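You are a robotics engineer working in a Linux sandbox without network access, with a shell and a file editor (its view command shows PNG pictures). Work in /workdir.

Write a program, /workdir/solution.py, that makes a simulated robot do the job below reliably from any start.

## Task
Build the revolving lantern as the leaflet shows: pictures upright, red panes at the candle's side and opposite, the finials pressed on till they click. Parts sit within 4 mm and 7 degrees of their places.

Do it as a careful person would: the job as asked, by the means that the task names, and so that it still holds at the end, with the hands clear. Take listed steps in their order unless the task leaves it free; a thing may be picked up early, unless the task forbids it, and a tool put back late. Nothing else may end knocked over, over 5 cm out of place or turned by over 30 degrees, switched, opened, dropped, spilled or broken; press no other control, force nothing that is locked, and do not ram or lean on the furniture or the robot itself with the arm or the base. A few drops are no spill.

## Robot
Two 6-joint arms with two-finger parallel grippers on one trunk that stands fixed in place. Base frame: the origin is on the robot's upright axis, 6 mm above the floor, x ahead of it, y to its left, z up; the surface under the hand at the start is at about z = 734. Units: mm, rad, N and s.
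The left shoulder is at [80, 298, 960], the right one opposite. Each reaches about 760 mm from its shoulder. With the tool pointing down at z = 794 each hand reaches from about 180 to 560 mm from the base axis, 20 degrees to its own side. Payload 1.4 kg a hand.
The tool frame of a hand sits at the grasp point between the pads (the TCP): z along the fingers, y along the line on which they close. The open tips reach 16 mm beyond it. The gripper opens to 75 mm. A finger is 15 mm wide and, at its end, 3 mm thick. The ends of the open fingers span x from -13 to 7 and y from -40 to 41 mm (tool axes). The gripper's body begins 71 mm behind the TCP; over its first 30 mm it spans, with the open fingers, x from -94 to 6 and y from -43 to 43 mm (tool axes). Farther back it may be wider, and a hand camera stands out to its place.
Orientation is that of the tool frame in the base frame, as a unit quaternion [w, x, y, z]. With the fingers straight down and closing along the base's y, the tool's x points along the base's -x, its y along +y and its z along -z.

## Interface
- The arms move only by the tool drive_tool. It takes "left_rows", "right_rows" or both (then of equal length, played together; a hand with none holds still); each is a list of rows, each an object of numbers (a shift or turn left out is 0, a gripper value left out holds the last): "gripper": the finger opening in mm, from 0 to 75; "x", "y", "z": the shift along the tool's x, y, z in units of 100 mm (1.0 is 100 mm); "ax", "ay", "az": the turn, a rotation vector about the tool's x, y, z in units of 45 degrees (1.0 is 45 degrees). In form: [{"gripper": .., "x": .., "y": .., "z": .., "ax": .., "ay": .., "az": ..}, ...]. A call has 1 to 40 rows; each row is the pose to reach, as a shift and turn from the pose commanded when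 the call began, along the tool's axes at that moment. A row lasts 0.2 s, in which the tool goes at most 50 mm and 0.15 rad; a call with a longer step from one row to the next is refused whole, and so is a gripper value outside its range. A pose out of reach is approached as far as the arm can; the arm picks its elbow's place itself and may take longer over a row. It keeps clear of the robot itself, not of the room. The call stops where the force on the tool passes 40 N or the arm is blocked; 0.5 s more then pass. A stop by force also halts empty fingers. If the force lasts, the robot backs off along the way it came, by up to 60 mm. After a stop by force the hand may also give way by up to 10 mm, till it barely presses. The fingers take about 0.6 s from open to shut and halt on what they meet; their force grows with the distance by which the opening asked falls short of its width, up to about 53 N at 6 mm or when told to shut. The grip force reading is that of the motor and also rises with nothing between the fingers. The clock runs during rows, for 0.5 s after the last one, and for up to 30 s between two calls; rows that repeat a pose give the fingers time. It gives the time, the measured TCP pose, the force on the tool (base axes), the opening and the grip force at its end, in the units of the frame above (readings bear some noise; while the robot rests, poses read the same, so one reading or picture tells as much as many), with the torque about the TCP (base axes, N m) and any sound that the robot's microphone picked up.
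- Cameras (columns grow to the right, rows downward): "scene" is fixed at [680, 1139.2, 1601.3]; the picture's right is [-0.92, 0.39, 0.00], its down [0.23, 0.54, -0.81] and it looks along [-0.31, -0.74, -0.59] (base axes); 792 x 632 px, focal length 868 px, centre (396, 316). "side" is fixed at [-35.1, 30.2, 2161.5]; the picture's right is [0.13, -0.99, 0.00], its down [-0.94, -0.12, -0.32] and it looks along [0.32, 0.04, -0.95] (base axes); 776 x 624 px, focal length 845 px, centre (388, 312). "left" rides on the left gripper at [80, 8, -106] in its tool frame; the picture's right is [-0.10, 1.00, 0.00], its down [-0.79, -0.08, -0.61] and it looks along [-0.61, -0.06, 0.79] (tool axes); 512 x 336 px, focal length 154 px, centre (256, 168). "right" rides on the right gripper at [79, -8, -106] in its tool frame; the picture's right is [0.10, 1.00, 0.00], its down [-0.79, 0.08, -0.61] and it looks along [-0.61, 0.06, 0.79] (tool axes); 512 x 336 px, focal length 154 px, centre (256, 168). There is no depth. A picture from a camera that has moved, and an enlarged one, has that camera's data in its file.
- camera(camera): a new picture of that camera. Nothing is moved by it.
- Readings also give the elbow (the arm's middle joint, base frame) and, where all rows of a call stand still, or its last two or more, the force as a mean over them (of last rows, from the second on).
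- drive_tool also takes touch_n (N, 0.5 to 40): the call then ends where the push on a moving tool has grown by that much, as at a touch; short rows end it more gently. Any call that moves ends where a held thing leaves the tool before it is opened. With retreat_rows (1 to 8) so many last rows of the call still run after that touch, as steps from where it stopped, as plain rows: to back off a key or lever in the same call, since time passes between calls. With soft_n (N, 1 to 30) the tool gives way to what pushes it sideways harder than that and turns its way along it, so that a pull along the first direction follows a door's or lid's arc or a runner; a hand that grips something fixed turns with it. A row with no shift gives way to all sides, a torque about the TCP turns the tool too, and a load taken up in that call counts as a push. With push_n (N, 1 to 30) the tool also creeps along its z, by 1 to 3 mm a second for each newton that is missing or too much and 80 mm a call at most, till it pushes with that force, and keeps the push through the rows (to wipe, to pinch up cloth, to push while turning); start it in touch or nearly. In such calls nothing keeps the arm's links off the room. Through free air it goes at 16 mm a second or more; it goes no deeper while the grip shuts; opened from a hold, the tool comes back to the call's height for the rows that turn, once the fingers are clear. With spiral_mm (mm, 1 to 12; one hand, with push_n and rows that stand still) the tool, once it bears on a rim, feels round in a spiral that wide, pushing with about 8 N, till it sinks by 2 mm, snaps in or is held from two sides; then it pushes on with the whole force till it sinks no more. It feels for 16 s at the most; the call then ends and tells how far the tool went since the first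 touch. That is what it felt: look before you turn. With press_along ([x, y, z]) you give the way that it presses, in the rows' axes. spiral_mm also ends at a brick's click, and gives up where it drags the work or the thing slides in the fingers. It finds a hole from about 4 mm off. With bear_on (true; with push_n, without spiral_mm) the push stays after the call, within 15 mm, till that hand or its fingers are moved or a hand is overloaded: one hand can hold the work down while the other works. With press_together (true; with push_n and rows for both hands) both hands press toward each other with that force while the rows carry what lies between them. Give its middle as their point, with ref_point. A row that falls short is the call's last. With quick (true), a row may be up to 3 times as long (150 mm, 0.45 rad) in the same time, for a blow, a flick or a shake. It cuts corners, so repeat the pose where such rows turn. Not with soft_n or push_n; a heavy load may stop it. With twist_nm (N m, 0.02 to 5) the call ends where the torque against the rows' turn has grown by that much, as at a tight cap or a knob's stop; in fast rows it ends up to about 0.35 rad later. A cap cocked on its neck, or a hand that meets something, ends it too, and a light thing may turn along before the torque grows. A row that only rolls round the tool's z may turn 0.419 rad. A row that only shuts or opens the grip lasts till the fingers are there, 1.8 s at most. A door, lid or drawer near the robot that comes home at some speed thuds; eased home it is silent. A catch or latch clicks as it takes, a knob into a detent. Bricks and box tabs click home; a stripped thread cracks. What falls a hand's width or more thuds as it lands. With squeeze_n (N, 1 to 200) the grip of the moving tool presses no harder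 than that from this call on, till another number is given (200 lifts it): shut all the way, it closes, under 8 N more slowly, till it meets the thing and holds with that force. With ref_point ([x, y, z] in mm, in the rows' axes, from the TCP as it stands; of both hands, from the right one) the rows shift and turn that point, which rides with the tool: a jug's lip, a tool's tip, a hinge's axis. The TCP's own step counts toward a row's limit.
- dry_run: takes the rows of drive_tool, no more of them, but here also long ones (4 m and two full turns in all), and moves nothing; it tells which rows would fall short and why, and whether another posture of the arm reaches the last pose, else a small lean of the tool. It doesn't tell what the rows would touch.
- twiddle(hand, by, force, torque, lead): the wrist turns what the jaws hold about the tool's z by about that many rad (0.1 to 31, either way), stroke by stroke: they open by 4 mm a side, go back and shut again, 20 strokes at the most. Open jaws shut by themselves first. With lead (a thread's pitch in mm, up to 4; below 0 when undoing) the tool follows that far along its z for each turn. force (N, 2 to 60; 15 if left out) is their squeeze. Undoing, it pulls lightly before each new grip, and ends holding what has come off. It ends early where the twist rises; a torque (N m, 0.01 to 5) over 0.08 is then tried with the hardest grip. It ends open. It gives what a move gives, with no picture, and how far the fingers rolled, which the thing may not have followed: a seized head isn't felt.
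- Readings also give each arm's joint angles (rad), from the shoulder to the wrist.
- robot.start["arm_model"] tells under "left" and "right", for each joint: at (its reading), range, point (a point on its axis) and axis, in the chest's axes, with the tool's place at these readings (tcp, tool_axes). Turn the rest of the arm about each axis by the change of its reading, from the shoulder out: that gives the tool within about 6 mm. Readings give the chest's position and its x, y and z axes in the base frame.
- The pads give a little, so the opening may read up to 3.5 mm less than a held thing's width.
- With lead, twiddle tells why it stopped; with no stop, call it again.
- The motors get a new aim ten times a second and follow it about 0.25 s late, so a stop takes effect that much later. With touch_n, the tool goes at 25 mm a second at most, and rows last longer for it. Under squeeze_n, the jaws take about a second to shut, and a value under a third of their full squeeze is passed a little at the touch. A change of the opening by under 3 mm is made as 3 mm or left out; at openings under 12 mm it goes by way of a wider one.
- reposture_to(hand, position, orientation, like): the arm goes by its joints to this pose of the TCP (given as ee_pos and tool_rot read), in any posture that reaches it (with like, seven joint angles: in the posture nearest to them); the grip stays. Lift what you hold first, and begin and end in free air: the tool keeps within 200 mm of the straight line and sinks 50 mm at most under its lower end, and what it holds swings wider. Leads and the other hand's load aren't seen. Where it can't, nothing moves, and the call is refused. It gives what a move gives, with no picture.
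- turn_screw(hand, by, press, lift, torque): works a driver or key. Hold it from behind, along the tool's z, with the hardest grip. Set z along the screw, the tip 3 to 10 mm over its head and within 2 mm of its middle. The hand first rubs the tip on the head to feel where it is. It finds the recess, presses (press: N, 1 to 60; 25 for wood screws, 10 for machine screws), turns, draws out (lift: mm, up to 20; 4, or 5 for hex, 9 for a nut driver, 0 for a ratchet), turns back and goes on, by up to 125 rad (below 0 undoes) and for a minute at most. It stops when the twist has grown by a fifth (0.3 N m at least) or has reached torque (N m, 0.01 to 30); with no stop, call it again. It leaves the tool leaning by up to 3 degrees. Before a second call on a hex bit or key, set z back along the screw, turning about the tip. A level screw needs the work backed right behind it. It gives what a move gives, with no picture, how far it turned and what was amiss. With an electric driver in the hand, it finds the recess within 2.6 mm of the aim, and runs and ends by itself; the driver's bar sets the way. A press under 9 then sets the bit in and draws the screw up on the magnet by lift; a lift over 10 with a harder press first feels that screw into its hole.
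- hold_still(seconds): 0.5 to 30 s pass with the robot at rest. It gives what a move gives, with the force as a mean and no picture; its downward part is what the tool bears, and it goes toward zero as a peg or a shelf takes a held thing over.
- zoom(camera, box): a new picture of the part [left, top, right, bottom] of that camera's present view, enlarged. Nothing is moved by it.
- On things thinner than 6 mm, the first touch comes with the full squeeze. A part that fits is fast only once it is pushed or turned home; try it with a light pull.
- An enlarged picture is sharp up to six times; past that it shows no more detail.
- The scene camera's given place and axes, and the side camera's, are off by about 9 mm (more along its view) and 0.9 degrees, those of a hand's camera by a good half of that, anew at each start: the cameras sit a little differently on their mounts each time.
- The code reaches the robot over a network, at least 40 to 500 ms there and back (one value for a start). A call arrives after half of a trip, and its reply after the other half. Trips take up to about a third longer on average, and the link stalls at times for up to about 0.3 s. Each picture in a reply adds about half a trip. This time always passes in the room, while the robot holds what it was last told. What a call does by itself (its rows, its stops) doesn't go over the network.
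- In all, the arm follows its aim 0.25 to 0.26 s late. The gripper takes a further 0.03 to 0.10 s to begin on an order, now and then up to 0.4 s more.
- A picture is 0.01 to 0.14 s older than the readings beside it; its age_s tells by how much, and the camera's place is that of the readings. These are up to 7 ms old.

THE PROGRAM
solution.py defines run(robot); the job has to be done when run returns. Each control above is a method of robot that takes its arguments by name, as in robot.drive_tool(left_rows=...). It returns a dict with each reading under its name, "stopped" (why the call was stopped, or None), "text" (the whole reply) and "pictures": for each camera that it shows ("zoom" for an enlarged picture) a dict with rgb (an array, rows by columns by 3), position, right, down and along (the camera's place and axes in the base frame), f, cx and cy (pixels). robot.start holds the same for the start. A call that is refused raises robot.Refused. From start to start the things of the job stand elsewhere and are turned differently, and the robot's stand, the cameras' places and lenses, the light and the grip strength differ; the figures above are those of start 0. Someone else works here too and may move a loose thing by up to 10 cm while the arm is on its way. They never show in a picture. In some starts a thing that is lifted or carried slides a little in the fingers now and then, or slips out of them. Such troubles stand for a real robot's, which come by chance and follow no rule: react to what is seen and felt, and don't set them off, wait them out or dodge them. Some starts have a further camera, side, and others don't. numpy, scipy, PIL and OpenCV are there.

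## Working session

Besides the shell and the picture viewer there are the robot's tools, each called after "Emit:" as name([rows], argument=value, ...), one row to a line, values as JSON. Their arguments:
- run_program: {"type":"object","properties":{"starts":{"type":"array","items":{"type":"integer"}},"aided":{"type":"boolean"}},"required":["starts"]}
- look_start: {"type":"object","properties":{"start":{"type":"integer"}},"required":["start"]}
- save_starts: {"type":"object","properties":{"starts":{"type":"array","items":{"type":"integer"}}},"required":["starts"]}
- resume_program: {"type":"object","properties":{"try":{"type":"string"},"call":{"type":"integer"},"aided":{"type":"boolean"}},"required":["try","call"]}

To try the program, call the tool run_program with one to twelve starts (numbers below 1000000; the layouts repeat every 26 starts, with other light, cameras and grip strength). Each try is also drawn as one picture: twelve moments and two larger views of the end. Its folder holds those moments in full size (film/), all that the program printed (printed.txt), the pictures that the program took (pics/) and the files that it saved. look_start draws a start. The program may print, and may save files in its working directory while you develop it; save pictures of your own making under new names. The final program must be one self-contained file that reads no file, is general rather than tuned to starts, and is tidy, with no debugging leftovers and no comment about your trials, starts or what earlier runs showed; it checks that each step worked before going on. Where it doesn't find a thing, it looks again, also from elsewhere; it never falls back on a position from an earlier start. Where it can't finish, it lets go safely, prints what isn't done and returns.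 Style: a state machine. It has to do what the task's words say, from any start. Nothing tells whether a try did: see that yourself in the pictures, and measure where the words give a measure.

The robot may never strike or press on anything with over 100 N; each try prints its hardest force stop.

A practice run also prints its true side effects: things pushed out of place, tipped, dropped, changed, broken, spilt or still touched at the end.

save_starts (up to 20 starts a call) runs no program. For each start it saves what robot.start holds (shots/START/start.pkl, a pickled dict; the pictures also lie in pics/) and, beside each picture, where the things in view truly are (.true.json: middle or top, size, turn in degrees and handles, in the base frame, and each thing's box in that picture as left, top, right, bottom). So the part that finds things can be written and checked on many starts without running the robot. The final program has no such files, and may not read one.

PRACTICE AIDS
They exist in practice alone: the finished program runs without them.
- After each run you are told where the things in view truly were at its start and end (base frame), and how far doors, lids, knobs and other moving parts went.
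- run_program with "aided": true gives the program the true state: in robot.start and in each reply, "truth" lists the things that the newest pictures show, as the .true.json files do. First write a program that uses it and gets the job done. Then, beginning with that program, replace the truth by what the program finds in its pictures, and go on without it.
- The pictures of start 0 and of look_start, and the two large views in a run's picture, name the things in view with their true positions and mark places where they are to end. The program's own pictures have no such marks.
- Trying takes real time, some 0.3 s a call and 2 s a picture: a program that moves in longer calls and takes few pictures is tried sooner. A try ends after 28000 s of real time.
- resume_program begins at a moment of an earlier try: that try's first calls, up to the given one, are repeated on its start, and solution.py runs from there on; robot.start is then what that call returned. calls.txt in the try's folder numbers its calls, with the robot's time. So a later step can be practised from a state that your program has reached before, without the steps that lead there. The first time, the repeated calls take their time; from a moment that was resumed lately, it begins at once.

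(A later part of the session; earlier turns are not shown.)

```bash
cd /workdir && cat src/60_plan*; sed -n 330,342p src/80_job.py
```

```text
# ---------------------------------------------------------------- planning

def grips_at(places, headings, leans, best_lean):
    """Tool poses for all combinations of the places, headings and leans (degrees), and their costs."""
    index, heading, lean = grid(np.arange(len(places)), headings, np.radians(leans))
    return pose(None, np.array(places)[index]) @ pointing(heading, lean), 3 * (lean - np.radians(best_lean)) ** 2 + 0.3 * (index > 0)


ALL_WAYS = np.arange(24) * PI / 12
SQUARE_WAYS = np.arange(4) * PI / 2
FINGER_EDGE = np.array([[6, 0, 15], [-7.5, 0, 15], [-46, 0, -34]])
HOVER = 22.0        # a part is brought this far over its seat's rim before it is lowered


@dataclasses.dataclass(eq=False)
class Handling:
    """How a thing is taken: the width between the pads, the gap to leave, the way to lift, tool poses on it."""
    width: float
    gap: float
    lift: float
    grips: np.ndarray
    costs: np.ndarray
    skews: typing.Any = 0.0     # open jaws may come askew; they turn the thing on the table as they shut

    def entries(self):
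        pivots = pose(None, apply(self.grips, 10 * UP))
        return pivots @ turn("z", self.skews) @ inv(pivots) @ self.grips


def low_grips(thing, *heights, clear=2):
    """Grips with the fingertips at these heights of a thing's axis, and so far clear of what it rests on."""
    world = thing.world()
    heading, most = np.arctan2(world[1, 2], world[0, 2]), 25 if isinstance(thing.parent, Thing) else 49
    ways = ([heading, heading + PI], range(-32, 49, 8)) if tilt_of(world) > 0.8 else (ALL_WAYS, range(0, most, 8))
    grips, costs = grips_at(apply(world, np.outer(heights, UP)), *ways, 15)
    bank, k = grid([0, -0.2, 0.2] if tilt_of(world) > 0.8 else [0], np.arange(len(grips)))
    grips = world @ turn("z", bank) @ inv(world) @ grips[k] @ shift(z=-10)
    short = thing.corners()[:, 2].min() + clear + 12 * np.abs(bank) - apply(grips, FINGER_EDGE)[..., 2].min(1)
    return inv(world) @ shift(z=np.maximum(short, 0)) @ grips, costs[k] / 2 + 15 * np.abs(bank)


def handling(thing):
    """The ways to take a thing as it now stands or lies."""
    lying = tilt_of(thing.world()) > 0.8
    if thing.name == "finial":
        return Handling(18.5, 20, 45, *(low_grips(thing, 12) if lying else low_grips(thing, 9, clear=5)))
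    if thing.name == "post":
        upright = grips_at([116 * UP, 128 * UP], SQUARE_WAYS, range(-30, 76, 7), 30)
        return Handling(18, 20, 45, *low_grips(thing, 105, 70, 128)) if lying else Handling(18, 26, 45, *upright)
    if thing.name == "spindle":
        upright = grips_at([116 * UP], ALL_WAYS, range(0, 76, 10), 30)
        return Handling(6, 18, 45, *low_grips(thing, 70, 48, 112)) if lying else Handling(6, 26, 45, *upright)
    if thing.name == "candle":
        upright = grips_at([28 * UP], ALL_WAYS, range(0, 46, 9), 20)
        return Handling(28, 24, 45, *(low_grips(thing, 21) if lying else upright))
    if thing.name == "vane wheel":
        return Handling(14.8, 26, 45, *grips_at([63.5 * UP], ALL_WAYS, range(0, 61, 6), 30))
    if thing.name == "pane":
        places = [[x, 0, 112] for x in (0, -20, 20)]
        return Handling(3, 20, 55, *grips_at(places, SQUARE_WAYS[::2], range(-30, 61, 10), 20))
    if thing.name == "top frame":
        grips, costs = grips_at([[0, 59, 17]], SQUARE_WAYS[::2], range(-20, 41, 10), 20)
        return Handling(30, 22, 45, (QUARTERS[:, None] @ grips).reshape(-1, 4, 4), np.tile(costs, 4))
    if thing.name == "pane rack":
        places = [[x, y, 32] for x in (-20, -46) for y in (PANE_SLOTS[0], PANE_SLOTS[-1])]
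        grips, costs = grips_at(places, [0], (10, 25, 40, 50, 54), 30)
        return Handling(17.6, 17, 30, (QUARTERS[::2, None] @ grips).reshape(-1, 4, 4), np.tile(costs, 2))
    grips, costs = grips_at([[0, -59, 12.5]], SQUARE_WAYS[::2], (0, 10, 20, 30), 10)
    return Handling(33, 15, 35, grips @ shift(3, 0, -14), costs)


def towing(pane):
    """The ways to take the pane rack by a pane in it, while its rails can't be gripped."""
    grips, costs = grips_at([[0, 0, 112], [-42, 0, 104], [42, 0, 104]], SQUARE_WAYS[::2], range(0, 71, 14), 30)
    k, skews = grid(np.arange(len(grips)), np.linspace(-0.72, 0.72, 13))
    upright = shift(*apply(pane.value, 110 * UP) - 110 * UP)
    return Handling(3, 36, 40, upright @ grips[k], costs[k] + 12 * np.abs(skews), skews)


def hooking():
    """The ways to put shut fingertips into the base's well."""
    grips, costs = grips_at([[*WELL, 9]], ALL_WAYS, (10, 18, 26, 34), 10)
    return Handling(0, 0, 27, grips @ shift(z=-16), costs)


@dataclasses.dataclass(eq=False)
class Seat:
    """A place for a thing on a node. All its poses will do, each at its cost."""
    name: str
    on: Node
    poses: np.ndarray
    costs: typing.Any = 0.0
    rims: tuple = ()        # the heights over the seat at which the part can catch on its way in
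    tip: float = 0.0        # the height on the part of what has to be aimed best
    spare: float = 0.0      # the last of the way, which the fingers can't go
    sliding: bool = False   # the thing is slid there in a straight line
    part: Thing = None
    unsnapped: bool = False     # a snap fit that has yet to click

    @property
    def depth(self):
        return max(self.rims, default=0)

    def where(self):
        return self.on.world() @ self.poses[0]

    def goals(self):
        return shift(z=self.spare) @ self.on.world() @ self.poses

    def holds(self, part):
        """Whether a part sits here well within what the job allows, or ready to be snapped on."""
        off, proud = inv(self.where()) @ part.world(), 5 * self.unsnapped
        x, y, z = apply(off, part.shape.middle) - part.shape.middle
        return np.hypot(x, y) < 3.2 and -3.2 < z < 3.2 + proud and tilt_of(off) < 0.11 + proud / 40

    def take(self, part):
        """From now on the part counts as a piece of the lantern."""
        self.part = part
        if not self.unsnapped:
            part.put(self.on, self.where(), spread(0.4, 0.004))
            part.firm = True


@dataclasses.dataclass(eq=False)
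class Transfer:
    """An arm, which of the grips on a thing it takes, and the pose in which it brings the thing to a seat."""
    cost: float
    arm: Arm
    thing: Thing
    how: Handling
    choice: int
    seat: Seat = None
    place: np.ndarray = None

    @property
    def grip(self):
        return self.how.grips[self.choice]

    @property
    def entry(self):
        return self.how.entries[self.choice]

    def goal(self):
        return self.seat.on.world() @ self.place

    def cameras(self):
        return [self.arm.other.camera, self.arm.camera] if self.seat.rims else [self.arm.camera]


def first(transfers):
    return next(filter(None, transfers), None)


def cheapest(transfers):
    return min(filter(None, transfers), key=lambda transfer: transfer.cost, default=None)


@contextlib.contextmanager
def imagined(arm, q):
    real, arm.calibration.q = arm.q, q
    try:
        yield
    finally:
        arm.calibration.q = real


@contextlib.contextmanager
def supposed(things, there):
    """Plans as if the things were there, or as if they were not."""
    real = [thing.solid for thing in things]
    for thing in things:
        thing.solid = there
    try:
        yield
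    finally:
        for thing, solid in zip(things, real):
            thing.solid = solid


def ball_gap(a, b):
    return (norm(a[..., :, None, :3] - b[..., None, :, :3]) - a[..., :, None, 3] - b[..., None, :, 3]).min((-1, -2))


class Planner:
    """Chooses grips, ways and viewpoints that the arms reach without touching anything."""

    def __init__(self, scene):
        self.scene = scene
        self.random = np.random.default_rng(1)
        self.daring = 0.0       # from 0 to 1: how much of the usual margins may be given up
        self.headroom = 0.0     # the height over the table that is left to things not yet found

    def gaps(self, balls, but=(), floors=(), table=0.0):
        """The distances from the balls to the table and each thing. Table and floors count as that much lower."""
        return [(balls[..., 2] - balls[..., 3]).min(-1) - self.scene.table_z() - self.headroom + table] + [
            thing.gap(balls) + table * (thing in floors) for thing in self.scene.things if thing.solid and thing not in but]

    def gap(self, balls, but):
        """The least distance from the balls to the things."""
        return np.min(self.gaps(balls, but)[1:], 0)

    def clearances(self, arm, q, opening, load=None, gripped=(), beside=()):
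        """The gaps (mm) between the parts of the arm and all else. load is a thing and its pose in the tool's axes.

        The fingers may touch the things in gripped, and the load those in beside.
        """
        scene, body, fingers = self.scene, arm.body_balls(q), arm.finger_balls(q, opening)
        upper, carried = len(LINK_BALLS[1]), scene.family(load[0]) if load else []
        hand = np.concatenate([body[..., -len(CAMERA_BALLS) - len(LINK_BALLS[6]):, :], fingers[..., ::4, :]], -2)
        gaps = [*self.gaps(body[..., upper:, :], carried, table=4), ball_gap(hand, body[..., :upper + 4, :]) + 8,
                *self.gaps(fingers, [*carried, *gripped], (scene.base, scene.frame), 12),
                scene.trunk.gap(arm.guard_balls(q, opening))]
        if load:
            balls = moved(arm.tool(q) @ load[1], load[0].shape.balls)
            gaps += [*self.gaps(balls, [*carried, *beside], table=15), ball_gap(balls, body[..., :upper, :])]
        return gaps

    def clearance(self, *posture, **options):
        return np.min(self.clearances(*posture, **options), 0)

    def all_balls(self, arm, q, load=None):
        parts = [arm.body_balls(q), arm.finger_balls(q, arm.opening)[..., ::2, :]]
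        return np.concatenate(parts + ([moved(arm.tool(q) @ load[1], load[0].shape.balls)] if load else []), -2)

    def way(self, arm, goal, opening, margin=18.0):
        """Corners, as joint angles, of a short free way to the goal."""
        load = arm.held and (arm.held, arm.held.value)
        other, ends = self.all_balls(arm.other, arm.other.q), np.array([arm.q, goal])

        def room(q):
            return np.array([*self.clearances(arm, q, opening, load), ball_gap(self.all_balls(arm, q, load), other) - 15])

        raised, inside = arm.joints((shift(z=[40, 80, 140, 200])[:, None] @ arm.tool(ends)).reshape(-1, 4, 4))
        others = ends[0] + self.random.uniform(-0.1, 1.1, (160, 1)) * (ends[1] - ends[0])
        others += self.random.normal(size=(160, 6)) * 0.15 + self.random.uniform(size=(160, 2)) @ [
            [0, -0.9, 0.6, 0.1, 0, 0], [0, 0, -0.6, 0.3, 0, 0]]
        nodes = np.vstack([raised[inside > 0.05], np.clip(others, arm.linkage.low + 0.15, arm.linkage.high - 0.15)])
        nodes = np.vstack([ends, nodes[room(nodes).min(0) > margin + 8]])
        levers, at_ends = np.array([400, 400, 330, 220, 170, 110]), room(ends)
        lengths = norm((nodes[:, None] - nodes) * levers) + 40
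        for _ in range(250):
            before, route = dijkstra(lengths, indices=1, return_predecessors=True)[1], [0]
            while before[route[-1]] >= 0:
                route.append(before[route[-1]])
            if route[-1] != 1:
                break
            for a, b in zip(route, route[1:]):
                leg = np.linspace(nodes[a], nodes[b], int(lengths[a, b] / 14))
                needed = (at_ends[:, None] - 4 + 0.1 * norm((leg[:, None] - ends) * levers)).min(2)
                if (room(leg) < np.minimum(margin, needed)).any():
                    lengths[a, b] = lengths[b, a] = 0
                    break
            else:
                return nodes[route[1:]]
        raise NoWay(f"the {arm.side} arm has no free way")

    def strain(self, arm, tools, rise):
        """Joint angles at the tool poses and above them, and a cost for being near the arm's limits."""
        q, inside = arm.joints(shift(z=np.linspace(0, rise, 3))[:, None] @ tools)
        cost = 4 * ramp(inside, 0.35, 0) ** 2 + 2 * ramp(q[..., 2], 1.0, 0.2) ** 2 + 0.5 * q[..., 4] ** 2 + 0.1 * q[..., 5] ** 2
        cost += 6 * ramp(tools[..., 2, 2], -0.55, 0)
        return q, np.where((inside > 0.08 - 0.07 * self.daring) & (np.abs(q[..., 4]) < 1.3), cost, np.inf).max(0)

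    def crowding(self, clearance):
        return np.where(clearance > 3 - 5.5 * self.daring, 9 * ramp(clearance, 14, -2) ** 2, np.inf)

    def grip_costs(self, arm, thing, how):
        """The cost of taking a thing by each of its grips; infinite where the arm can't."""
        q, costs = self.strain(arm, thing.world() @ how.entries, how.lift)
        costs += how.costs
        usable = np.flatnonzero(np.isfinite(costs))
        if len(usable):
            room = self.clearance(arm, q[:, usable], how.width + how.gap, gripped=[thing]).min(0)
            if np.any(how.skews):
                swung = moved(thing.world() @ how.entries[usable] @ inv(how.grips[usable]), thing.shape.balls)
                room = np.minimum(room, self.gap(swung, self.scene.family(thing)))
            costs[usable] += self.crowding(room) + self.random.uniform(0, 0.1 + 2 * self.daring, len(usable))
        return costs

    def delivery(self, arm, thing, how, costs, seat):
        """The best of an arm's grips and a seat's turns for lowering a thing into it, if any will do."""
        grip, goal = grid(np.flatnonzero(np.isfinite(costs)), np.arange(len(seat.poses)))
        if len(grip) == 0:
            return None
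        q, total = self.strain(arm, seat.goals()[goal] @ how.grips[grip], seat.depth + HOVER)
        total += costs[grip] + np.broadcast_to(seat.costs, len(seat.poses))[goal]
        order, best = np.argsort(total)[:min(1500, np.isfinite(total).sum())], None
        for begin in range(0, len(order), 60):
            batch = order[begin:begin + 60]
            if best and total[batch[0]] > best.cost - 0.3:
                break
            load, postures = (thing, inv(how.grips[grip[batch]])), q[:, batch]
            if seat.sliding:
                ways = np.stack([between(thing.world(), T, np.linspace(0.1, 0.9, 7)) for T in seat.goals()[goal[batch]]], 1)
                postures = np.concatenate([postures, arm.joints(ways @ how.grips[grip[batch]])[0]])
            room = self.clearance(arm, postures, how.width + 14, load, beside=self.scene.family(seat.on)).min(0)
            cost = total[batch] + self.crowding(room)
            if np.isfinite(cost.min()):
                k = batch[cost.argmin()]
                best = cheapest([best, Transfer(cost.min(), arm, thing, how, grip[k], seat, seat.poses[goal[k]])])
        return best

    def transfer(self, thing, seat, how=None):
        """The best way to take a thing from where it is to a seat, if there is one."""
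        how = how or handling(thing)
        return cheapest(self.delivery(arm, thing, how, self.grip_costs(arm, thing, how), seat) for arm in self.scene.arms)

    def onward(self, arm, seat):
        """The best way to bring what an arm holds to a seat, if there is one."""
        how = Handling(arm.opening, 0, 0, inv(arm.held.value)[None], np.zeros(1))
        return self.delivery(arm, arm.held, how, how.costs, seat)

    def prospects(self, thing, poses, seat):
        """For each pose to which a thing might be shifted: what it would cost to bring it on to the seat."""
        how, best = handling(thing), np.full(len(poses), np.inf)
        for arm, k in itertools.product(self.scene.arms, self.random.permutation(len(how.grips))[:45]):
            plan = self.delivery(arm, thing, how, np.where(np.arange(len(how.grips)) == k, how.costs, np.inf), seat)
            if plan:
                q, cost = self.strain(arm, poses @ plan.grip, how.lift)
                better = np.flatnonzero(plan.cost + cost < best)
                if len(better) and thing.parent is self.scene.table:
                    with supposed([thing], there=False):
                        cost[better] += self.crowding(self.clearance(arm, q[0, better], how.width + how.gap) - 2)
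                best = np.minimum(best, plan.cost + cost)
        return best

    def viewpoint(self, arm, points, but=(), across=None, busy=None, distance=260, roll=0.8, margin=30):
        """Joint angles from which the arm's camera sees the points.

        It looks across the given direction, and keeps away from the other arm's postures in busy.
        """
        low, high = np.transpose([[-1.5, 1.5], [-0.7, 1.1], [0.7, 2.4], [-0.2, 1.2], [-0.7, 0.7], [-roll, roll]])
        q = self.random.uniform(low, high, (6000, 6))
        q[:, 3] = PI - q[:, 1:4].sum(1)
        q = q[((q > arm.linkage.low + 0.1) & (q < arm.linkage.high - 0.1)).all(1)]
        if across is not None:
            q[0] = arm.q
        eyes, whole = arm.tool(q) @ arm.camera.value, arm.camera.whole
        target = apply(inv(eyes), points.mean(0))
        sight = unit(points.mean(0) - eyes[:, :3, 3])
        cost = np.log(norm(target) / distance) ** 2 * 6 + 0.25 * norm(q - arm.q) * (across is not None)
        cost += 20 * ramp((np.abs(whole.pixels(target) - whole.centre) / whole.size).max(1), 0.3, 0.5) ** 2
        if across is None:
            cost += 4 * ramp(sight[:, 2], -0.6, 0) + self.random.uniform(0, 2, len(q))
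        else:
            cost += 5 * (unit(sight[:, :2]) @ unit(across[:2])) ** 4 + 6 * (sight[:, 2] + 0.45) ** 2
        busy, best = np.array([arm.other.q] if busy is None else [*busy, arm.other.q]), (np.inf, None)
        others = [self.all_balls(arm.other, at) + [0, 0, 0, 20] for at in busy] + [np.c_[points, np.full(len(points), 30)]]
        for batch in np.split(np.argsort(cost)[:1500], 15):
            if cost[batch[0]] > best[0] - 1:
                break
            balls = self.all_balls(arm, q[batch])
            room = np.min([ball_gap(balls, other) for other in others] + [self.clearance(arm, q[batch], 75)], 0)
            for k in batch[room > margin][:25]:
                with imagined(arm, q[k]), imagined(arm.other, busy[0]):
                    seen = apply(inv(arm.camera.world()), points)
                    hidden = ~whole.shows(seen) | self.scene.screen(arm.camera, but)(seen)
                best = min(best, (cost[k] + 8 * hidden.mean(), k))
        if best[1] is None:
            raise NoWay(f"the {arm.side} camera has no place to look from")
        return q[best[1]]

    def inside_table(self, places):
        """How far places are within the outline of all that first stood on the table."""
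        return -(places[..., :2] @ self.table_top[:, :2].T + self.table_top[:, 2]).max(-1)

    def free_spots(self, thing, zone=None):
        """A seat on the table: places outside a zone of balls where a thing is in nobody's way."""
        scene, here = self.scene, inv(self.scene.table.world()) @ thing.world()
        here = thing.rests[np.argmax(thing.rests[:, 2, 2] * here[2, 2] + np.sin(tilt_of(thing.rests)) * np.sin(tilt_of(here)))]
        if tilt_of(here) > 0.8:
            here = here @ turn("z", np.arctan2(here[2, 1], here[2, 0]) - np.arctan2(*thing.world()[2, 1::-1]))
        x, y = grid(np.arange(220, 600, 12), np.arange(-560, 600, 12))
        middle = apply(here, thing.shape.middle)
```

```bash
cd /workdir && cat src/30_arm*; cat tmp/ed.py; cat build.py
```

```text
# ---------------------------------------------------------------- the arms

STIFFNESS = np.array([80.0, 80, 80, 10, 10, 10])      # N m / rad
SAG = np.array([0, 0.8, 0.6, 2.5, 4, 2]) * 1e-3       # rad / N m, beyond the motors
PLAY = np.array([2.2, 0.3, 0, 0, 0.8, 0.7]) * 1e-3    # rad that a link trails its motor
FRICTION = np.array([3.5, 6, 4.3, 2.5, 4.5, 4.7]) * 1e-3      # rad that a motor trails its aim ...
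FRICTION_BY_LOAD = np.array([0, 0.7, 0.5, 1, 1, 1]) * 1e-3    # ... and more for each N m
RUN_UP = np.array([8, 8, 8, 12, 12, 12]) * 1e-3       # rad that a joint must slide to trail by just that
WOBBLE = spread(0.5, 0.002)                           # what the calibration leaves unexplained

# Balls (x, y, z, radius) that fill a finger and the camera, in the tool's axes, and the links, in their own.
FINGER_BALLS = np.array([[x, r, z, r] for z, r, back, count in (
    (13, 2, -6, 3), (4, 2.5, -13, 3), (-6, 3.5, -21, 4), (-18, 5, -28, 4), (-33, 8, -38, 4), (-54, 12.5, -82, 5))
    for x in np.linspace(6.5 - r, back, count)])
CAMERA_BALLS = np.array([[90, 0, -120, 23], [60, 0, -122, 12], [35, 0, -120, 11], [10, 0, -118, 11]])
LINK_BALLS = {
    1: np.array([[0, 0, z, 48] for z in (0, 65, 130, 195)]),
    2: np.array([[0, 0, 0, 55], [-50, 0, 40, 48], [-40, 0, 95, 42], [-28, 0, 145, 42], [-15, 0, 200, 42]]),
    3: np.array([[0, 0, 0, 45], [-35, 0, 30, 40], [-55, 0, 74, 40], [0, 0, 74, 42]]),
    6: np.array([[-44, 0, -115, 35], [-44, 0, -140, 36]] + [[x, y, -83, 15] for x in (-8, -32, -56, -80)
                                                           for y in (-30, 0, 30)])}


def finger_balls(opening):
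    finger = FINGER_BALLS + [0, opening / 2, 0, 0]
    return np.vstack([finger, finger * [1, -1, 1, 1]])


class Linkage:
    """Joints: azimuth, shoulder, elbow (0 when straight), wrist pitch, wrist yaw, roll."""

    def __init__(self, start, side):
        model, used = start["arm_model"][side], [0, 1, 3, 4, 5, 6]
        chest = pose(Rotation.from_matrix(np.transpose(start["chest axes"])).as_matrix(), start["chest position"])
        points = apply(chest, np.array(model["point"])[used])
        axes = unit(np.array(model["axis"])[used] @ chest[:3, :3].T)
        self.first_pose = chest @ pose(Rotation.from_matrix(np.transpose(model["tool_axes"])).as_matrix(), model["tcp"])
        wrist = points[4] + axes[4] * ((points[5] - points[4]) @ axes[4])
        self.root = np.r_[points[0, :2], points[1, 2]]
        self.lengths = norm(np.diff([self.root, *points[1:4], wrist], axis=0))
        self.tcp = -apply(inv(self.first_pose), wrist)
        self.first_q = self.joints(self.first_pose)[0]
        own_axes = [F[:3, k] for F, k in zip(self.frames(self.first_q), (2, 1, 1, 1, 0, 2))]
        self.sign = np.sign((own_axes * axes).sum(1))
        self.zero = self.first_q - self.sign * np.array(model["at"])[used]
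        self.low, self.high = np.sort(self.zero + self.sign * np.array(model["range"])[used].T, axis=0)
        self.low[2] = 0.15

    def from_reading(self, angles):
        return self.zero + self.sign * np.delete(angles, 2)

    def frames(self, q, stretch=0.0):
        """The frames after each of the six joints, and the tool's."""
        out, upper, fore, hand = self.lengths + stretch
        q = np.moveaxis(q, -1, 0)
        steps = [shift(*self.root) @ turn("z", q[0]), shift(out) @ turn("y", q[1]),
                 shift(z=upper) @ turn("y", q[2]), shift(z=fore) @ turn("y", q[3]),
                 shift(z=hand) @ turn("x", q[4]), turn("z", q[5]), shift(*self.tcp)]
        return list(itertools.accumulate(steps, np.matmul))

    def tool(self, q):
        return self.frames(q)[-1]

    def joints(self, T, stretch=0.0):
        """The joint angles for tool poses, and whether the links are long enough."""
        out, upper, fore, hand = self.lengths + stretch
        wrist = apply(T, -self.tcp) - self.root
        azimuth = np.arctan2(wrist[..., 1], wrist[..., 0])
        R = turn("z", -azimuth) @ T
        pitch = np.arctan2(R[..., 0, 2], R[..., 2, 2]) % (2 * PI)
        ahead = norm(wrist[..., :2]) - out - hand * np.sin(pitch)
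        above = wrist[..., 2] - hand * np.cos(pitch)
        cosine = (ahead ** 2 + above ** 2 - upper ** 2 - fore ** 2) / (2 * upper * fore)
        elbow = np.arccos(np.clip(cosine, -1, 1))
        shoulder = np.arctan2(ahead, above) - np.arctan2(fore * np.sin(elbow), upper + fore * np.cos(elbow))
        q = [azimuth, shoulder, elbow, pitch - shoulder - elbow,
             -np.arcsin(np.clip(R[..., 1, 2], -1, 1)), np.arctan2(R[..., 1, 0], R[..., 1, 1])]
        return np.stack(q, -1), np.abs(cosine) < 1

    def jacobian(self, q, point=None):
        """The shift of a point on the tool, and the tool's turn, for each joint."""
        frames = self.frames(q)
        point = frames[-1][:3, 3] if point is None else point
        axes = np.array([F[:3, k] for F, k in zip(frames, (2, 1, 1, 1, 0, 2))])
        return np.vstack([np.cross(axes, point - np.array(frames)[:6, :3, 3]).T, axes.T])

    def weight(self, q):
        """Roughly the torques (N m) that the arm's own weight puts on its joints."""
        frames = self.frames(q)
        p = [F[..., :3, 3] for F in frames]
        masses = [(1, 1.2, (p[1] + p[2]) / 2), (2, 1.0, (p[2] + p[3]) / 2),
                  (3, 0.5, apply(frames[4], [-40, 0, 0])), (5, 0.9, apply(frames[5], [15, 0, 79]))]
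        torques = [sum(-9.81e-3 * kg * (np.cross(centre - p[j], UP) * frames[j][..., :3, k]).sum(-1)
                       for link, kg, centre in masses if link >= j)
                   for j, k in enumerate((2, 1, 1, 1, 0, 2))]
        return np.stack(torques, -1)


class Calibration:
    """The node that tells where the tool truly is for the motors' angles q."""

    SIGMA = np.r_[spread(2.5, 0.007),                       # the arm's footing
                  0.002, 0.005, 0.005, 0.04, 0.04, 0.04,    # the joints' zeros
                  1.0, 2.0, 2.0, 1.5,                       # the links' lengths
                  0.4, 0.5]                                 # the sag of arm and wrist

    def __init__(self, belief, linkage):
        self.belief, self.linkage = belief, linkage
        self.value = np.zeros(len(self.SIGMA))
        self.index = belief.add(self, self.SIGMA)
        self.q = linkage.first_q
        self.side_of_play = np.zeros(6)
        self.known = (None, None)

    @staticmethod
    def stepped(value, step):
        return value + step

    def footing(self, value):
        """The zeros' errors turn the tool, but leave its place at the start about as it is read."""
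        link = self.linkage
        undo = link.first_pose[:3, 3] - link.tool(link.first_q + value[6:12])[:3, 3]
        return shift(*(link.root + undo)) @ from_step(value[:6]) @ shift(*-link.root)

    def bend(self, q, value):
        sag = SAG * (1 + np.repeat(value[16:18], 3)) * self.linkage.weight(q)
        return value[6:12] + sag - PLAY * self.side_of_play

    def frames(self, q, value=None):
        value = self.value if value is None else value
        return self.footing(value) @ np.array(self.linkage.frames(q + self.bend(q, value), value[12:16]))

    def tool(self, q, value=None):
        return self.frames(q, value)[-1]

    def joints(self, T):
        q, reached = self.linkage.joints(inv(self.footing(self.value)) @ T, self.value[12:16])
        return q - self.bend(q - self.value[6:12], self.value), reached

    def world(self):
        key = self.value.tobytes() + self.q.tobytes()
        if key != self.known[0]:
            self.known = (key, self.tool(self.q))
        return self.known[1]

    def motion(self):
        M, back = np.zeros((6, len(self.belief.cov))), inv(self.world())
        nudged = np.array([self.tool(self.q, self.value + d) for d in 1e-5 * np.eye(len(self.value))])
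        M[:, self.index] = to_step(nudged @ back).T / 1e-5
        return M


class Arm:
    """Drives one arm so that its joints come to rest where they are wanted, in spite of friction."""

    def __init__(self, robot, belief, side):
        self.robot, self.side = robot, side
        self.linkage = Linkage(robot.start, side)
        self.calibration = Calibration(belief, self.linkage)
        self.hand = Node(belief, self.calibration, pose(), WOBBLE)
        self.told_mount = inv(self.linkage.first_pose) @ camera_pose(robot.start["pictures"][side])
        self.commanded = self.linkage.first_pose
        self.opening = robot.start[side + "_opening"]
        self.force = np.zeros(3)
        self.heard = ""
        self.held, self.held_width, self.load = None, 0.0, 0.0

    @property
    def q(self):
        return self.calibration.q

    def tool(self, q=None):
        return self.hand.world() if q is None else self.calibration.tool(q) @ self.hand.value

    def joints(self, T):
        """The joint angles for true tool poses, and how far (rad) they are inside their limits."""
        q, reached = self.calibration.joints(T @ inv(self.hand.value))
        room = np.minimum(q - self.linkage.low, self.linkage.high - q).min(-1)
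        return q, np.where(reached, room, -1.0)

    def body_balls(self, q):
        frames = self.calibration.frames(q)
        parts = [moved(frames[link], balls) for link, balls in LINK_BALLS.items()]
        return np.concatenate(parts + [moved(frames[-1], CAMERA_BALLS)], -2)

    def finger_balls(self, q, opening):
        return moved(self.tool(q), finger_balls(opening))

    def guard_balls(self, q, opening):
        """Balls round the arm, where it is read to be, that the robot's own control keeps off its trunk."""
        frames = self.linkage.frames(q)
        hand = np.vstack([finger_balls(opening), LINK_BALLS[6], [82, 0, -119, 25]]) + [0, 0, 0, 15]
        links = [moved(frames[link], LINK_BALLS[link] + [0, 0, 0, 6]) for link in (2, 3)]
        return np.concatenate([*links, moved(frames[-1], hand)], -2)

    def fingers(self):
        """The fingers' shapes and their poses in the tool's axes."""
        return [(shape, shift(y=side * self.opening / 2)) for side, shape in FINGERS.items()]

    def note_pose(self, T, q, sigma):
        """Takes in a read tool pose together with coarser joint angles."""
        near = self.linkage.tool(q)
        error = np.r_[T[:3, 3] - near[:3, 3], to_step(T @ inv(near))[3:]]
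        scale = 1 / spread(0.15, 0.0015)
        J = self.linkage.jacobian(q) * scale[:, None]
        q = q + np.linalg.solve(J.T @ J + np.eye(6) / sigma ** 2, J.T @ (error * scale))
        moved, calibration = q - self.q, self.calibration
        calibration.side_of_play = np.clip(calibration.side_of_play + moved / PLAY[0], -1, 1)
        calibration.q = q
        self.hand.fade(0.95 * np.exp(-norm(moved) / 0.5), WOBBLE)

    def note(self, reply):
        self.note_pose(self.read_pose(reply), self.linkage.from_reading(reply[self.side + "_joint angles"]), 0.0006)
        self.opening = reply[self.side + "_opening"]
        self.force = np.array(reply.get(self.side + "_mean force", reply[self.side + "_ft_force"]))
        self.heard += reply["text"]

    def read_pose(self, reply):
        w, x, y, z = reply[self.side + "_tool_rot"]
        return pose(Rotation.from_quat([x, y, z, w]).as_matrix(), reply[self.side + "_ee_pos"])

    def anchor(self, reply):
        """Commands the pose that was read, so that it is known from where the next rows count."""
        self.commanded = self.read_pose(reply)
        with contextlib.suppress(self.robot.Refused):
            self.note(self.robot.reposture_to(hand=self.side, position=reply[self.side + "_ee_pos"],
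                                              orientation=reply[self.side + "_tool_rot"],
                                              like=reply[self.side + "_joint angles"]))

    def send(self, aims, opening=None):
        """Plays the motors' aims as rows."""
        targets = self.linkage.tool(np.array(aims))
        for begin in range(0, len(targets), 40):
            part = targets[begin:begin + 40]
            steps = to_step(inv(self.commanded) @ part) / spread(100, PI / 4)
            rows = [dict(zip(("x", "y", "z", "ax", "ay", "az"), map(float, step))) for step in steps]
            if opening is not None:
                rows[0]["gripper"] = float(np.clip(opening, 0, 75))
            reply = self.robot.drive_tool(**{self.side + "_rows": rows})
            self.note(reply)
            self.commanded = part[-1]
            if reply["stopped"] or "out of reach" in reply["text"]:
                self.anchor(reply)
                raise Trouble(reply["stopped"] or f"the {self.side} arm fell short of a pose")

    def follow(self, path, opening=None, push=0.0):
        """Goes through joint angles, one a row, each aim leading by what friction and load take.

        push is the force (or one for each row) with which the tool is to press down.
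        """
        path = np.array(path)
        at, way, aims = self.q, np.zeros(6), []
        friction = FRICTION + FRICTION_BY_LOAD * np.abs(self.linkage.weight(path))
        for q, drag, force in zip(path, friction, np.broadcast_to(push, len(path))):
            moves = np.abs(q - at) > 0.0005
            way, at = np.where(moves, np.sign(q - at), way), np.where(moves, q, at)
            aims.append(q + way * drag + (self.load - force) * self.levers(q) / STIFFNESS)
        aims = np.clip(aims, self.linkage.low, self.linkage.high)
        self.send(self.spaced(self.linkage.joints(self.commanded)[0], aims, 48, 0.145), opening)

    def levers(self, q):
        """The joints' torques (N m) for each N with which the hand lifts."""
        q = q + self.calibration.bend(q, self.calibration.value)
        point = apply(self.held.value, self.held.shape.middle) if self.held else 16 * UP
        return self.linkage.jacobian(q, apply(self.linkage.tool(q), point))[2] / 1000

    def spaced(self, begin, corners, mm, rad):
        """Joint angles through the corners, such that no step of the tool exceeds mm or rad."""
        out = []
        for end in corners:
            for count in itertools.count(1):
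                leg = np.linspace(begin, end, count + 1)
                T = self.linkage.tool(leg)
                steps = to_step(inv(T[:-1]) @ T[1:])
                if norm(steps[:, :3]).max() <= mm and norm(steps[:, 3:]).max() <= rad:
                    break
            out += list(leg[1:])
            begin = end
        return out

    def solve(self, poses):
        path, room = self.joints(poses)
        if room.min() < -0.05:
            raise Trouble(f"a pose is out of the {self.side} arm's reach")
        return path

    def glide(self, corners, opening=None):
        """Goes by the joints through the corners, slowing down at each."""
        path = [self.q]
        for end in corners:
            count = len(self.spaced(path[-1], [end], 42, 0.13))
            gone = np.cumsum([0.4, *np.ones(count - 1), 0.45, 0.15]) / count
            path += list(path[-1] + np.outer(gone, end - path[-1]))
        self.follow(path[1:], opening)

    def line(self, goal, mm, push=0.0):
        """Moves the tool straight to a true pose, by mm a row."""
        step = to_step(inv(self.tool()) @ goal)
        count = int(max(norm(step[:3]) / mm, norm(step[3:]) / 0.1)) + 1
        self.follow(self.solve(between(self.tool(), goal, np.arange(1, count + 1) / count)), push=push)

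    def stroke(self, top, bottom, settled):
        """Goes up to one true pose and straight down to another, in a way that repeats well.

        Joints that the stroke hardly turns get a run-up, which ends at the fraction settled of the way.
        """
        gone = np.linspace(0, 1, 9)
        path = self.solve(between(top, bottom, gone))
        travel = path[-1] - path[0]
        run_up = np.where(travel < -0.003, -1, 1) * np.maximum(RUN_UP - np.abs(travel) * settled, 0)
        path -= np.outer(ramp(gone, settled, 0), run_up)
        self.follow([*self.spaced(self.q, path[:1], 12, 0.1), *path])

    def press(self, force):
        """Presses down where the tool is, with a force that grows to so many N."""
        forces = np.r_[np.linspace(0, force, int(force / 3) + 2)[1:], force]
        self.follow([self.q] * len(forces), push=forces)

    def relax(self):
        """Aims the motors at where they are, so that the arm neither pushes nor lifts."""
        self.load = 0.0
        self.follow([self.q])

    def clicked(self):
        return "snap" in self.heard or "click" in self.heard

    def grip(self, opening):
        self.send([self.linkage.joints(self.commanded)[0]], opening)


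def camera_pose(picture):
    axes = np.transpose([picture["right"], picture["down"], picture["along"]])
    return pose(Rotation.from_matrix(axes).as_matrix(), picture["position"])
def sub(f,a,b,n=1):
    p='/workdir/src/'+f if '/' not in f else f; s=open(p).read()
    assert s.count(a)>=1,('missing',f,a[:70]); assert n!=1 or s.count(a)==1,('many',f,a[:70])
    open(p,'w').write(s.replace(a,b))
def block(f,a,b,new):
    """replace from a up to (not including) b"""
    p='/workdir/src/'+f; s=open(p).read(); i=s.index(a); j=s.index(b,i+1) if b else len(s)
    open(p,'w').write(s[:i]+new+s[j:])
#!/usr/bin/env python3
"""build.py final | dev [STOP_AT] [run-folder call] ; optional tmp/patch.py is exec'd with job"""
import sys,glob,zipfile,base64,os
s=''.join(open(f).read() for f in sorted(glob.glob('src/[1-8][0-9]_*.py')))
a=sys.argv[1:]
if a[0]=='dev':
    ck=None
    if len(a)>2: ck=(int(a[3]),base64.b64encode(zipfile.ZipFile(f'runs/{a[2]}/rec.zip').read('ck%04d'%int(a[3]))).decode())
    s+=open('src/90_dev.py').read()+'\nOFFLINE=False\nSTOP_AT=%r\nPATCH=%r\nCHECKPOINT=%r\n'%(a[1] if len(a)>1 else '',os.environ.get('PATCH',''),ck)
compile(s,'solution.py','exec'); open('solution.py','w').write(s); print(len(s.split('\n')),'lines')
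```

```bash
cd /workdir && cat src/55_scene*
```

```text
# ---------------------------------------------------------------- the scene

def turned(count, span=2 * PI, begin=0.0):
    return turn("z", begin + np.arange(count) * span / count)


def lying(count, middle, radius, degrees):
    """Poses of a long thing on its side, with that height of its axis over the origin."""
    return turned(count) @ shift(z=radius) @ turn("y", np.radians(degrees)) @ shift(z=-middle)


NUDGED = spread([10, 10, 0.1], [0.002, 0.002, 0.12])      # how a thing may have been pushed on the table
SLID = spread([5, 0.5, 5], [0.03, 0.12, 0.03])            # how it may have slid in the fingers, in the tool's axes
UNSEATED = spread(3, 0.05)                                # how it may sit wrong in its seat
PROPPED = spread([4, 4, 10], [0.12, 0.12, 0.05])          # how it may lie on other things after a fall


class Thing(Node):
    """A part or a rack. rests are the poses in which it may lie on the table."""

    def __init__(self, belief, name, shape, rests=None):
        super().__init__(belief, None, pose(), np.zeros(6))
        self.name, self.shape, self.rests = name, shape, rests
        self.lost = True        # it has to be looked for
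        self.solid = True       # the arms keep clear of where it was last seen
        self.firm = False       # it sits as it should in the rack or the base that carries it
        self.fallen = False     # it may lie on or against other things

    def known(self):
        return not self.lost and (not isinstance(self.parent, Thing) or self.parent.known())

    def rides_on(self, other):
        return self is other or not self.lost and isinstance(self.parent, Thing) and self.parent.rides_on(other)

    def forget(self):
        self.parent, self.value, self.lost, self.fallen = None, pose(), True, True

    def put(self, parent, world, sigma, axes=None):
        super().put(parent, world, sigma, axes)
        self.lost = self.firm = False

    def middle(self):
        return apply(self.world(), self.shape.middle)

    def corners(self):
        return apply(self.world(), self.shape.corners)

    def gap(self, balls):
        """The least distance to the balls."""
        back, (middles, halves) = inv(self.world()), np.moveaxis(self.shape.boxes, 1, 0)
        centres = balls[..., :3] @ back[:3, :3].T + back[:3, 3]
        return (norm(np.maximum(np.abs(centres[..., None, :] - middles) - halves, 0)).min(-1) - balls[..., 3]).min(-1)


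class Scene:
    """All that is known of the robot and the things, and the ways to learn more from pictures."""

    def __init__(self, robot):
        self.belief = belief = Belief()
        self.arms = [Arm(robot, belief, side) for side in ("left", "right")]
        self.table = Node(belief, None, shift(z=740), spread([0, 0, 10], [0.001, 0.001, 0]))
        for arm, other in zip(self.arms, self.arms[::-1]):
            arm.camera, arm.other = Camera(robot, belief, arm.side, arm), other
        self.fixed = [Camera(robot, belief, name) for name in ("side", "scene") if name in robot.start["pictures"]]

        self.things = []
        self.trunk = self.add("trunk", trunk_shape())
        self.trunk.lost = False
        self.outline = self.add("outline", outline_shape())
        self.outline.solid = False
        self.base = self.add("base", base_shape(), turned(36))
        self.frame = self.add("top frame", frame_shape(), turned(9, PI / 2))
        self.leaflet = self.add("leaflet", leaflet_shape(), turned(32, 2.4, -1.2))
        self.post_rack = self.add("post rack", post_rack_shape(), turned(72))
        self.pane_rack = self.add("pane rack", pane_rack_shape(), turned(20, PI, -PI))
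        self.wheel = self.add("vane wheel", wheel_shape(), turned(1))
        self.finials = [self.add("finial", finial_shape(), np.array([pose(), *lying(12, 12, 9.4, 88.2)])) for _ in CORNERS]
        self.candle = self.add("candle", candle_shape(), np.array([pose(), *lying(12, 18, 14, 90)]))
        self.spindle = self.add("spindle", spindle_shape(), lying(72, 68, 7.5, 92))
        self.posts = [self.add("post", post_shape(), lying(72, 80, 9, 90)) for _ in POST_SLOTS]
        self.panes = [self.add("pane", pane_shape(), turned(18, PI) @ shift(0, 61, 1.5) @ turn("x", PI / 2))
                      for _ in PANE_SLOTS]
        for part, x in zip([self.spindle, *self.posts], (-110, *POST_SLOTS)):
            part.put(self.post_rack, shift(x, 0, 8), spread([0.5, 0.5, 0.2], [0.003, 0.003, 0.02]))
        for pane, y in zip(self.panes, PANE_SLOTS):
            pane.put(self.pane_rack, shift(0, y, 8) @ turn("x", -0.032 * np.sign(y)),
                     spread([1, 0.4, 0.2], [0.015, 0.002, 0.006]))
        for part in self.spindle, *self.posts, *self.panes:
            part.firm = True

    def add(self, *description):
        self.things.append(Thing(self.belief, *description))
        return self.things[-1]

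    def known(self):
        return [thing for thing in self.things if thing.known()]

    def family(self, thing):
        return [other for other in self.things if other.rides_on(thing)]

    def group(self, thing):
        """A thing and what sits firmly on it; they are matched as one."""
        return [other for other in self.family(thing) if other is thing or other.firm]

    def on_table(self):
        return [thing for thing in self.known() if thing.parent is self.table and thing is not self.leaflet]

    def table_z(self):
        return apply(self.table.world(), [400, 0, 0])[2]

    def screen(self, camera, but=()):
        """A function that tells which points (camera axes) the robot or the things hide."""
        back = inv(camera.world())
        bodies = [(thing.shape, thing.world()) for thing in self.known() if thing not in but]
        bodies += [(shape, arm.tool() @ X) for arm in self.arms if arm.hand not in but for shape, X in arm.fingers()]
        bodies = [(shape, inv(back @ T)) for shape, T in bodies]
        balls = np.vstack([arm.body_balls(arm.q)[:-len(CAMERA_BALLS) if arm is camera.arm else None] for arm in self.arms])
        if not camera.arm:
            balls = np.vstack([balls, *(arm.finger_balls(arm.q, arm.opening) for arm in self.arms)]) + [0, 0, 0, 22]
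        balls = moved(back, balls) - [0, 0, 0, 3]

        def hidden(points):
            out = behind_balls(np.zeros(3), points, balls)
            for shape, T in bodies:
                out |= shape.hides(T[:3, 3], apply(T, points), 0.4)
            return out
        return hidden

    def coupling(self, view, node):
        """How the belief's errors move a node before the camera, as steps in its own axes."""
        return adjoint(inv(node.world())) @ (node.motion() - view.camera.motion())

    def match(self, view, node, group=None, bodies=None):
        group = group or [node]
        bodies = bodies or [(thing.shape, inv(node.world()) @ thing.world()) for thing in group]
        A, expected = self.coupling(view, node), inv(view.camera.world()) @ node.world()
        return Match(view, bodies, self.screen(view.camera, group), expected, A @ self.belief.cov @ A.T)

    def accept(self, match, node, trust=1.0):
        """The Kalman update for a match."""
        belief, A = self.belief, self.coupling(match.view, node)
        cross = belief.cov @ A.T
        cov, saved, step = A @ cross + LEAST_DOUBT, belief.save(), np.zeros(len(cross))
        for _ in range(3):
            missing = to_step(inv(node.world()) @ match.view.camera.world() @ match.pose)
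            step += cross @ np.linalg.solve(cov, missing)
            belief.restore(saved, step)
        jump = to_step(inv(match.expected) @ match.pose)
        bent = np.diag(spread(0.03 * norm(jump[:3]), 0.05 * norm(jump[3:])) ** 2)
        information = trust * match.information
        belief.cov -= cross @ np.linalg.solve(np.eye(6) + information @ (cov + bent), information) @ cross.T
        belief.cov = (belief.cov + belief.cov.T) / 2

    def look(self, cameras, things, places=None, margin=25):
        """Updates the things from enlarged pictures, by default of all of them; tells which it found."""
        places = np.vstack([thing.corners() for thing in things]) if places is None else places
        views = [camera.take_of(places, margin) for camera in cameras]
        return [self.observe(views, thing) for thing in things]

    def observe(self, views, thing, least_count=20):
        """Whether a thing is about where it is believed to be; None if the pictures don't show that place.

        It is also sought in the wider range to which it may have shifted, if it is held or fits poorly.
        """
        before = self.belief.save()
        score = self.fit(views, thing, least_count)
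        if score is None:
            return None
        best, needed = self.belief.save(), max(0.52, score + 0.07)
        held = any(arm.held is thing for arm in self.arms)
        for order in itertools.permutations(views) if score < (0.88 if held else 0.72) else ():
            self.belief.restore(before)
            self.unsettle(thing)
            for view in views:
                if view.camera.arm and thing.parent is self.table:
                    view.camera.arm.hand.doubt(5 * WOBBLE)
            shifted = self.fit(order, thing, least_count) or 0
            if shifted > needed:
                score, needed, best = shifted, shifted, self.belief.save()
        self.belief.restore(best if score > 0.42 else before)
        return bool(score > 0.42)

    def fit(self, views, thing, least_count=20):
        """Takes in the matches of a thing in the pictures; tells how well it fits them."""
        scores, counts = [], []
        for view in views:
            match = self.match(view, thing, self.group(thing))
            if match.count >= least_count:
                scores.append(match.support - max(match.surprise - 12, 0) / 40)
                counts.append(match.count)
                if scores[-1] > 0.42:
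                    self.accept(match, thing, ramp(scores[-1], 0.38, 0.72) ** 2)
        return np.average(scores, weights=counts) if counts else None

    def seek(self, views, thing, carrier, poses):
        """Tries poses for a thing on a carrier, and keeps the best one if it fits well."""
        best, most = None, 0.62
        thing.put(carrier, poses[0], np.zeros(6))
        before = self.belief.save()
        for T in poses:
            thing.put(carrier, T, np.zeros(6))
            self.unsettle(thing)
            score = self.fit(views, thing) or 0
            if score > most and max(self.match(view, thing).colour() for view in views) > 0.5:
                best, most = self.belief.save(), score
            self.belief.restore(before)
        self.belief.restore(best or before)
        return best is not None

    def unsettle(self, thing, share=1.0):
        """Allows for a thing having shifted on what carries it."""
        if thing.parent is self.table:
            thing.doubt(share * NUDGED)
        elif isinstance(thing.parent, Thing):
            thing.doubt(share * UNSEATED)
        else:
            thing.doubt(share * SLID, thing.parent.world())

    def check_table(self):
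        """Marks as lost what a fixed camera shows to be gone from its place on the table."""
        unseen = things = self.on_table()
        for camera in self.fixed:
            if unseen:
                overview = camera.take_of(np.vstack([thing.corners() for thing in unseen]), 25)
                unseen = [thing for thing in unseen if not self.check_place(overview, thing)]
        if any(thing.lost for thing in things):
            raise Trouble("no longer in its place: " + ", ".join(thing.name for thing in things if thing.lost))

    def check_place(self, view, thing):
        """Whether a picture settles if a thing is in its place. It doesn't where its camera has missed things twice."""
        camera = view.camera
        if sum(norm(place - thing.middle()) < 8 for place in camera.misses) >= 2:
            return False
        there = self.still_there(view, thing, 12, 0)
        if there is False:
            there = self.still_there(camera.take_of(thing.corners(), 35), thing, 30, 0.5)
        if there is False:
            thing.lost = True
            camera.misses.append(thing.middle())
        return there is not None

    def still_there(self, view, thing, least_count, share):
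        """Like observe, but the belief stays as it is."""
        before = self.belief.save()
        self.unsettle(thing, share)
        match = self.match(view, thing, self.group(thing))
        self.belief.restore(before)
        if match.count >= least_count and match.share > 0.4:
            return bool(min(match.support, match.colour() + 0.1) > 0.45)
        return None

    def has_risen(self, camera, thing, motion):
        """Whether a thing fits a picture better after some motion than where it stood."""
        poses, before, supports = np.array([pose(), motion]) @ thing.world(), self.belief.save(), []
        view = camera.take_of(np.vstack(apply(poses, thing.shape.corners)), 10)
        for T in poses:
            thing.put(self.table, T, spread(3, 0.03))
            supports.append(self.match(view, thing, self.group(thing)).support)
            self.belief.restore(before)
        return supports[1] > max(supports[0] + 0.1, 0.5)

    def redness(self, view, pane):
        """How red the visible spots on a pane's ground are."""
        T = inv(view.camera.world()) @ pane.world()
        spots = apply(T, PANE_GROUND)
        seen = view.shows(spots) & ~self.screen(view.camera, [pane])(spots) & (np.abs(unit(spots) @ T[:3, 1]) > 0.3)
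        return view.at(view.colours["red"], spots[seen])

    def look_at_fingers(self, arm):
        """The fingers' edges tell how the camera sits on the hand."""
        tips = np.vstack([apply(arm.tool() @ X, shape.points) for shape, X in arm.fingers()])
        match = self.match(arm.camera.take_of(tips, 10), arm.hand, bodies=arm.fingers())
        if match.support > 0.5:
            self.accept(match, arm.hand, 0.05)

    def align(self, camera):
        """Large things in their known places tell how a camera sits."""
        for thing in self.on_table():
            if thing.shape.radius > 100 and camera.whole.shows(apply(inv(camera.world()), thing.middle())):
                match = self.match(camera.take_of(thing.corners(), 50), thing, self.group(thing))
                if match.support > 0.75 and match.count > 100 and match.surprise < 25:
                    self.accept(match, thing, 0.3)

    def balance(self, view):
        """Takes the table's colour for the camera's white."""
        x, y = grid(np.arange(230, 650, 10), np.arange(-450, 450, 10))
        spots = apply(inv(view.camera.world()) @ self.table.world(), np.c_[x, y, 0 * x])
        colours = view.at(view.rgb, spots[view.shows(spots) & ~self.screen(view.camera)(spots)]) + 1
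        if len(colours) > 50:
            view.camera.white = np.median(colours[colours.min(1) >= np.quantile(colours.min(1), 0.4)], axis=0)

    def open_colours(self, view, but):
        """A picture's colour maps, made neutral where the table is hidden by what is known."""
        to_camera = inv(view.camera.world()) @ self.table.world()
        v, u = grid(np.arange(1, view.size[1], 3), np.arange(1, view.size[0], 3))
        rays = np.c_[(np.c_[u, v] - view.centre) / view.f, np.ones(len(u))]
        depth = to_camera[:3, 3] @ to_camera[:3, 2] / np.minimum(rays @ to_camera[:3, 2], -0.05)
        taken = self.screen(view.camera, but)(rays * depth[:, None]).reshape(len(np.unique(v)), -1).astype(np.uint8)
        taken = cv2.resize(cv2.dilate(taken, np.ones((3, 3))), view.size, interpolation=cv2.INTER_NEAREST)
        taken[[0, -1]] = taken[:, [0, -1]] = 1
        return {name: np.where(taken, 0.6 if name == "grey" else 0.35, image) for name, image in view.colours.items()}

    def guesses(self, view, thing):
        """Places on the table where the colours suit the thing, best first, each with likely poses."""
        to_camera, maps = inv(view.camera.world()) @ self.table.world(), self.open_colours(view, ())
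        if thing.fallen:
            maps["warm"] = self.open_colours(view, (self.base, self.frame))["warm"]
        probes = [(colour, apply(inv(thing.world()) @ part.world(), points))
                  for part in self.family(thing) for colour, points in part.shape.probes]
        crowded = thing is self.base and len(self.family(thing)) > 1        # its parts may hide one another
        step = np.clip(thing.shape.radius / 22, 2, 9)
        x, y = grid(np.arange(140, 900, step), np.arange(-700, 760, step))
        places, found = np.c_[x, y, 0 * x], []
        origins = apply(to_camera, places)
        chances = view.shows(origins) * np.maximum(view.at(view.table, origins), 0 if thing.fallen else 0.4)
        for index, rest in enumerate(thing.rests):
            if thing.parent and len(self.family(thing)) > 1 and abs(wrap(yaw_of(rest) - yaw_of(thing.value))) > PI / 4:
                continue
            body = apply(rest, thing.shape.corners)
            outward = around(1, 0, 16)
            rim = outward * ((body @ outward.T).max(0)[:, None] + 9 + step) + UP * body[:, 2].mean()
            alive, score = np.flatnonzero(chances), chances[chances > 0]
            for number, (colour, points) in enumerate([(c, apply(rest, p)) for c, p in probes] + [("grey", rim)]):
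                value = view.at(maps[colour], origins[alive, None] + points @ to_camera[:3, :3].T).mean(1)
                value = np.maximum(value, 0.4 * (crowded and number > 0))
                kept = value > (0.15 if points is rim else 0.38)
                alive, score = alive[kept], (score * value)[kept]
            found.append(np.c_[score, places[alive, :2], np.full(len(alive), index)])
        found = np.vstack(found)
        found = found[np.argsort(-found[:, 0])]
        while len(found):
            near = norm(found[:, 1:3] - found[0, 1:3]) < max(16, 0.4 * thing.shape.radius)
            best = [found[near & (found[:, 3] == index)] for index in dict.fromkeys(found[near, 3])][:13]
            yield [shift(*rows[rows[:, 0] > 0.95 * rows[0, 0], 1:3].mean(0)) @ thing.rests[int(rows[0, 3])] for rows in best]
            found = found[~near]

    def find(self, view, thing):
        """Looks for a lost thing where it last was and at the likely places in a picture, in enlarged ones."""
        thing.fallen |= isinstance(thing.parent, Thing)
        guesses = list(itertools.islice(self.guesses(view, thing), 3 + 2 * thing.fallen))
        if thing.parent is self.table and view.shows(apply(inv(view.camera.world()), thing.middle())):
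            guesses.append([thing.value])
        least, best = {"leaflet": 0.42, "finial": 0.7}.get(thing.name, 0.66 if thing.fallen else 0.6), 0
        for poses in guesses:
            if not best or thing.fallen and best < 0.9:
                best = self.identify(view.camera, thing, self.table.world() @ np.array(poses), best or least) or best
        thing.lost = not best

    def identify(self, camera, thing, poses, least=0.52):
        """Tries poses at one place on the table; tells how well the best one fits. The thing is lost if none does."""
        family, doubt = self.family(thing), spread([6, 6, 0.1], [0.002, 0.002, min(0.2, 7 / thing.shape.radius)])
        carrier, before, doubt = thing.parent, self.belief.save(), doubt + thing.fallen * PROPPED
        thing.put(self.table, poses[0], doubt)
        view, fits = camera.take_of(np.vstack([part.corners() for part in family]), 20 + 25 * thing.fallen), []
        for T in poses[:13 if thing.shape.radius < 110 and len(family) == 1 else 4]:
            thing.put(self.table, T, doubt, shift(*apply(T, thing.shape.middle)))
            for group in (family, [thing])[:len(family)]:
                match = self.match(view, thing, group)
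                fits.append((match.support - 0.25 * thing.fallen * (1 - match.share), match, T))
        score, match, T = max(fits, key=lambda fit: fit[0] + 0.25 * (len(fit[1].bodies) > 1))
        thing.put(self.table, T, doubt * [30, 30, 1, 1, 1, 3], shift(*apply(T, thing.shape.middle)))
        if score <= least or not self.believable(match, thing):
            thing.parent, thing.lost = carrier, True
            self.belief.restore(before)
            return 0
        self.accept(match, thing, 0.001 if thing is self.leaflet else 0.3)
        self.turn_right_way(view, thing)
        return score

    def turn_right_way(self, view, thing):
        """Only its well tells the bare base's sides apart, and only the spindle the post rack's ends."""
        if self.family(thing) == [self.base]:
            turns, marks = QUARTERS, [(WELL_RIM, pose())]
        elif thing is self.post_rack and self.spindle.rides_on(thing):
            turns, marks = QUARTERS[::2], [(part.shape, part.value) for part in (self.spindle, self.posts[-1])]
        else:
            return
        scores = [sum((match.support - 0.5) * match.count
                      for match in (self.match(view, thing, self.family(thing), [(shape, Q @ X)]) for shape, X in marks))
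                  for Q in turns]
        if best := np.argmax(scores):
            thing.put(self.table, thing.world() @ turns[best], 0.3 * NUDGED)

    def believable(self, match, thing):
        middle = apply(match.view.camera.world() @ match.pose, thing.shape.middle)
        apart = min(norm(middle - other.middle()) for other in self.known() if not other.rides_on(thing))
        return match.colour() > 0.55 and match.count > 25 and apart > 15
```

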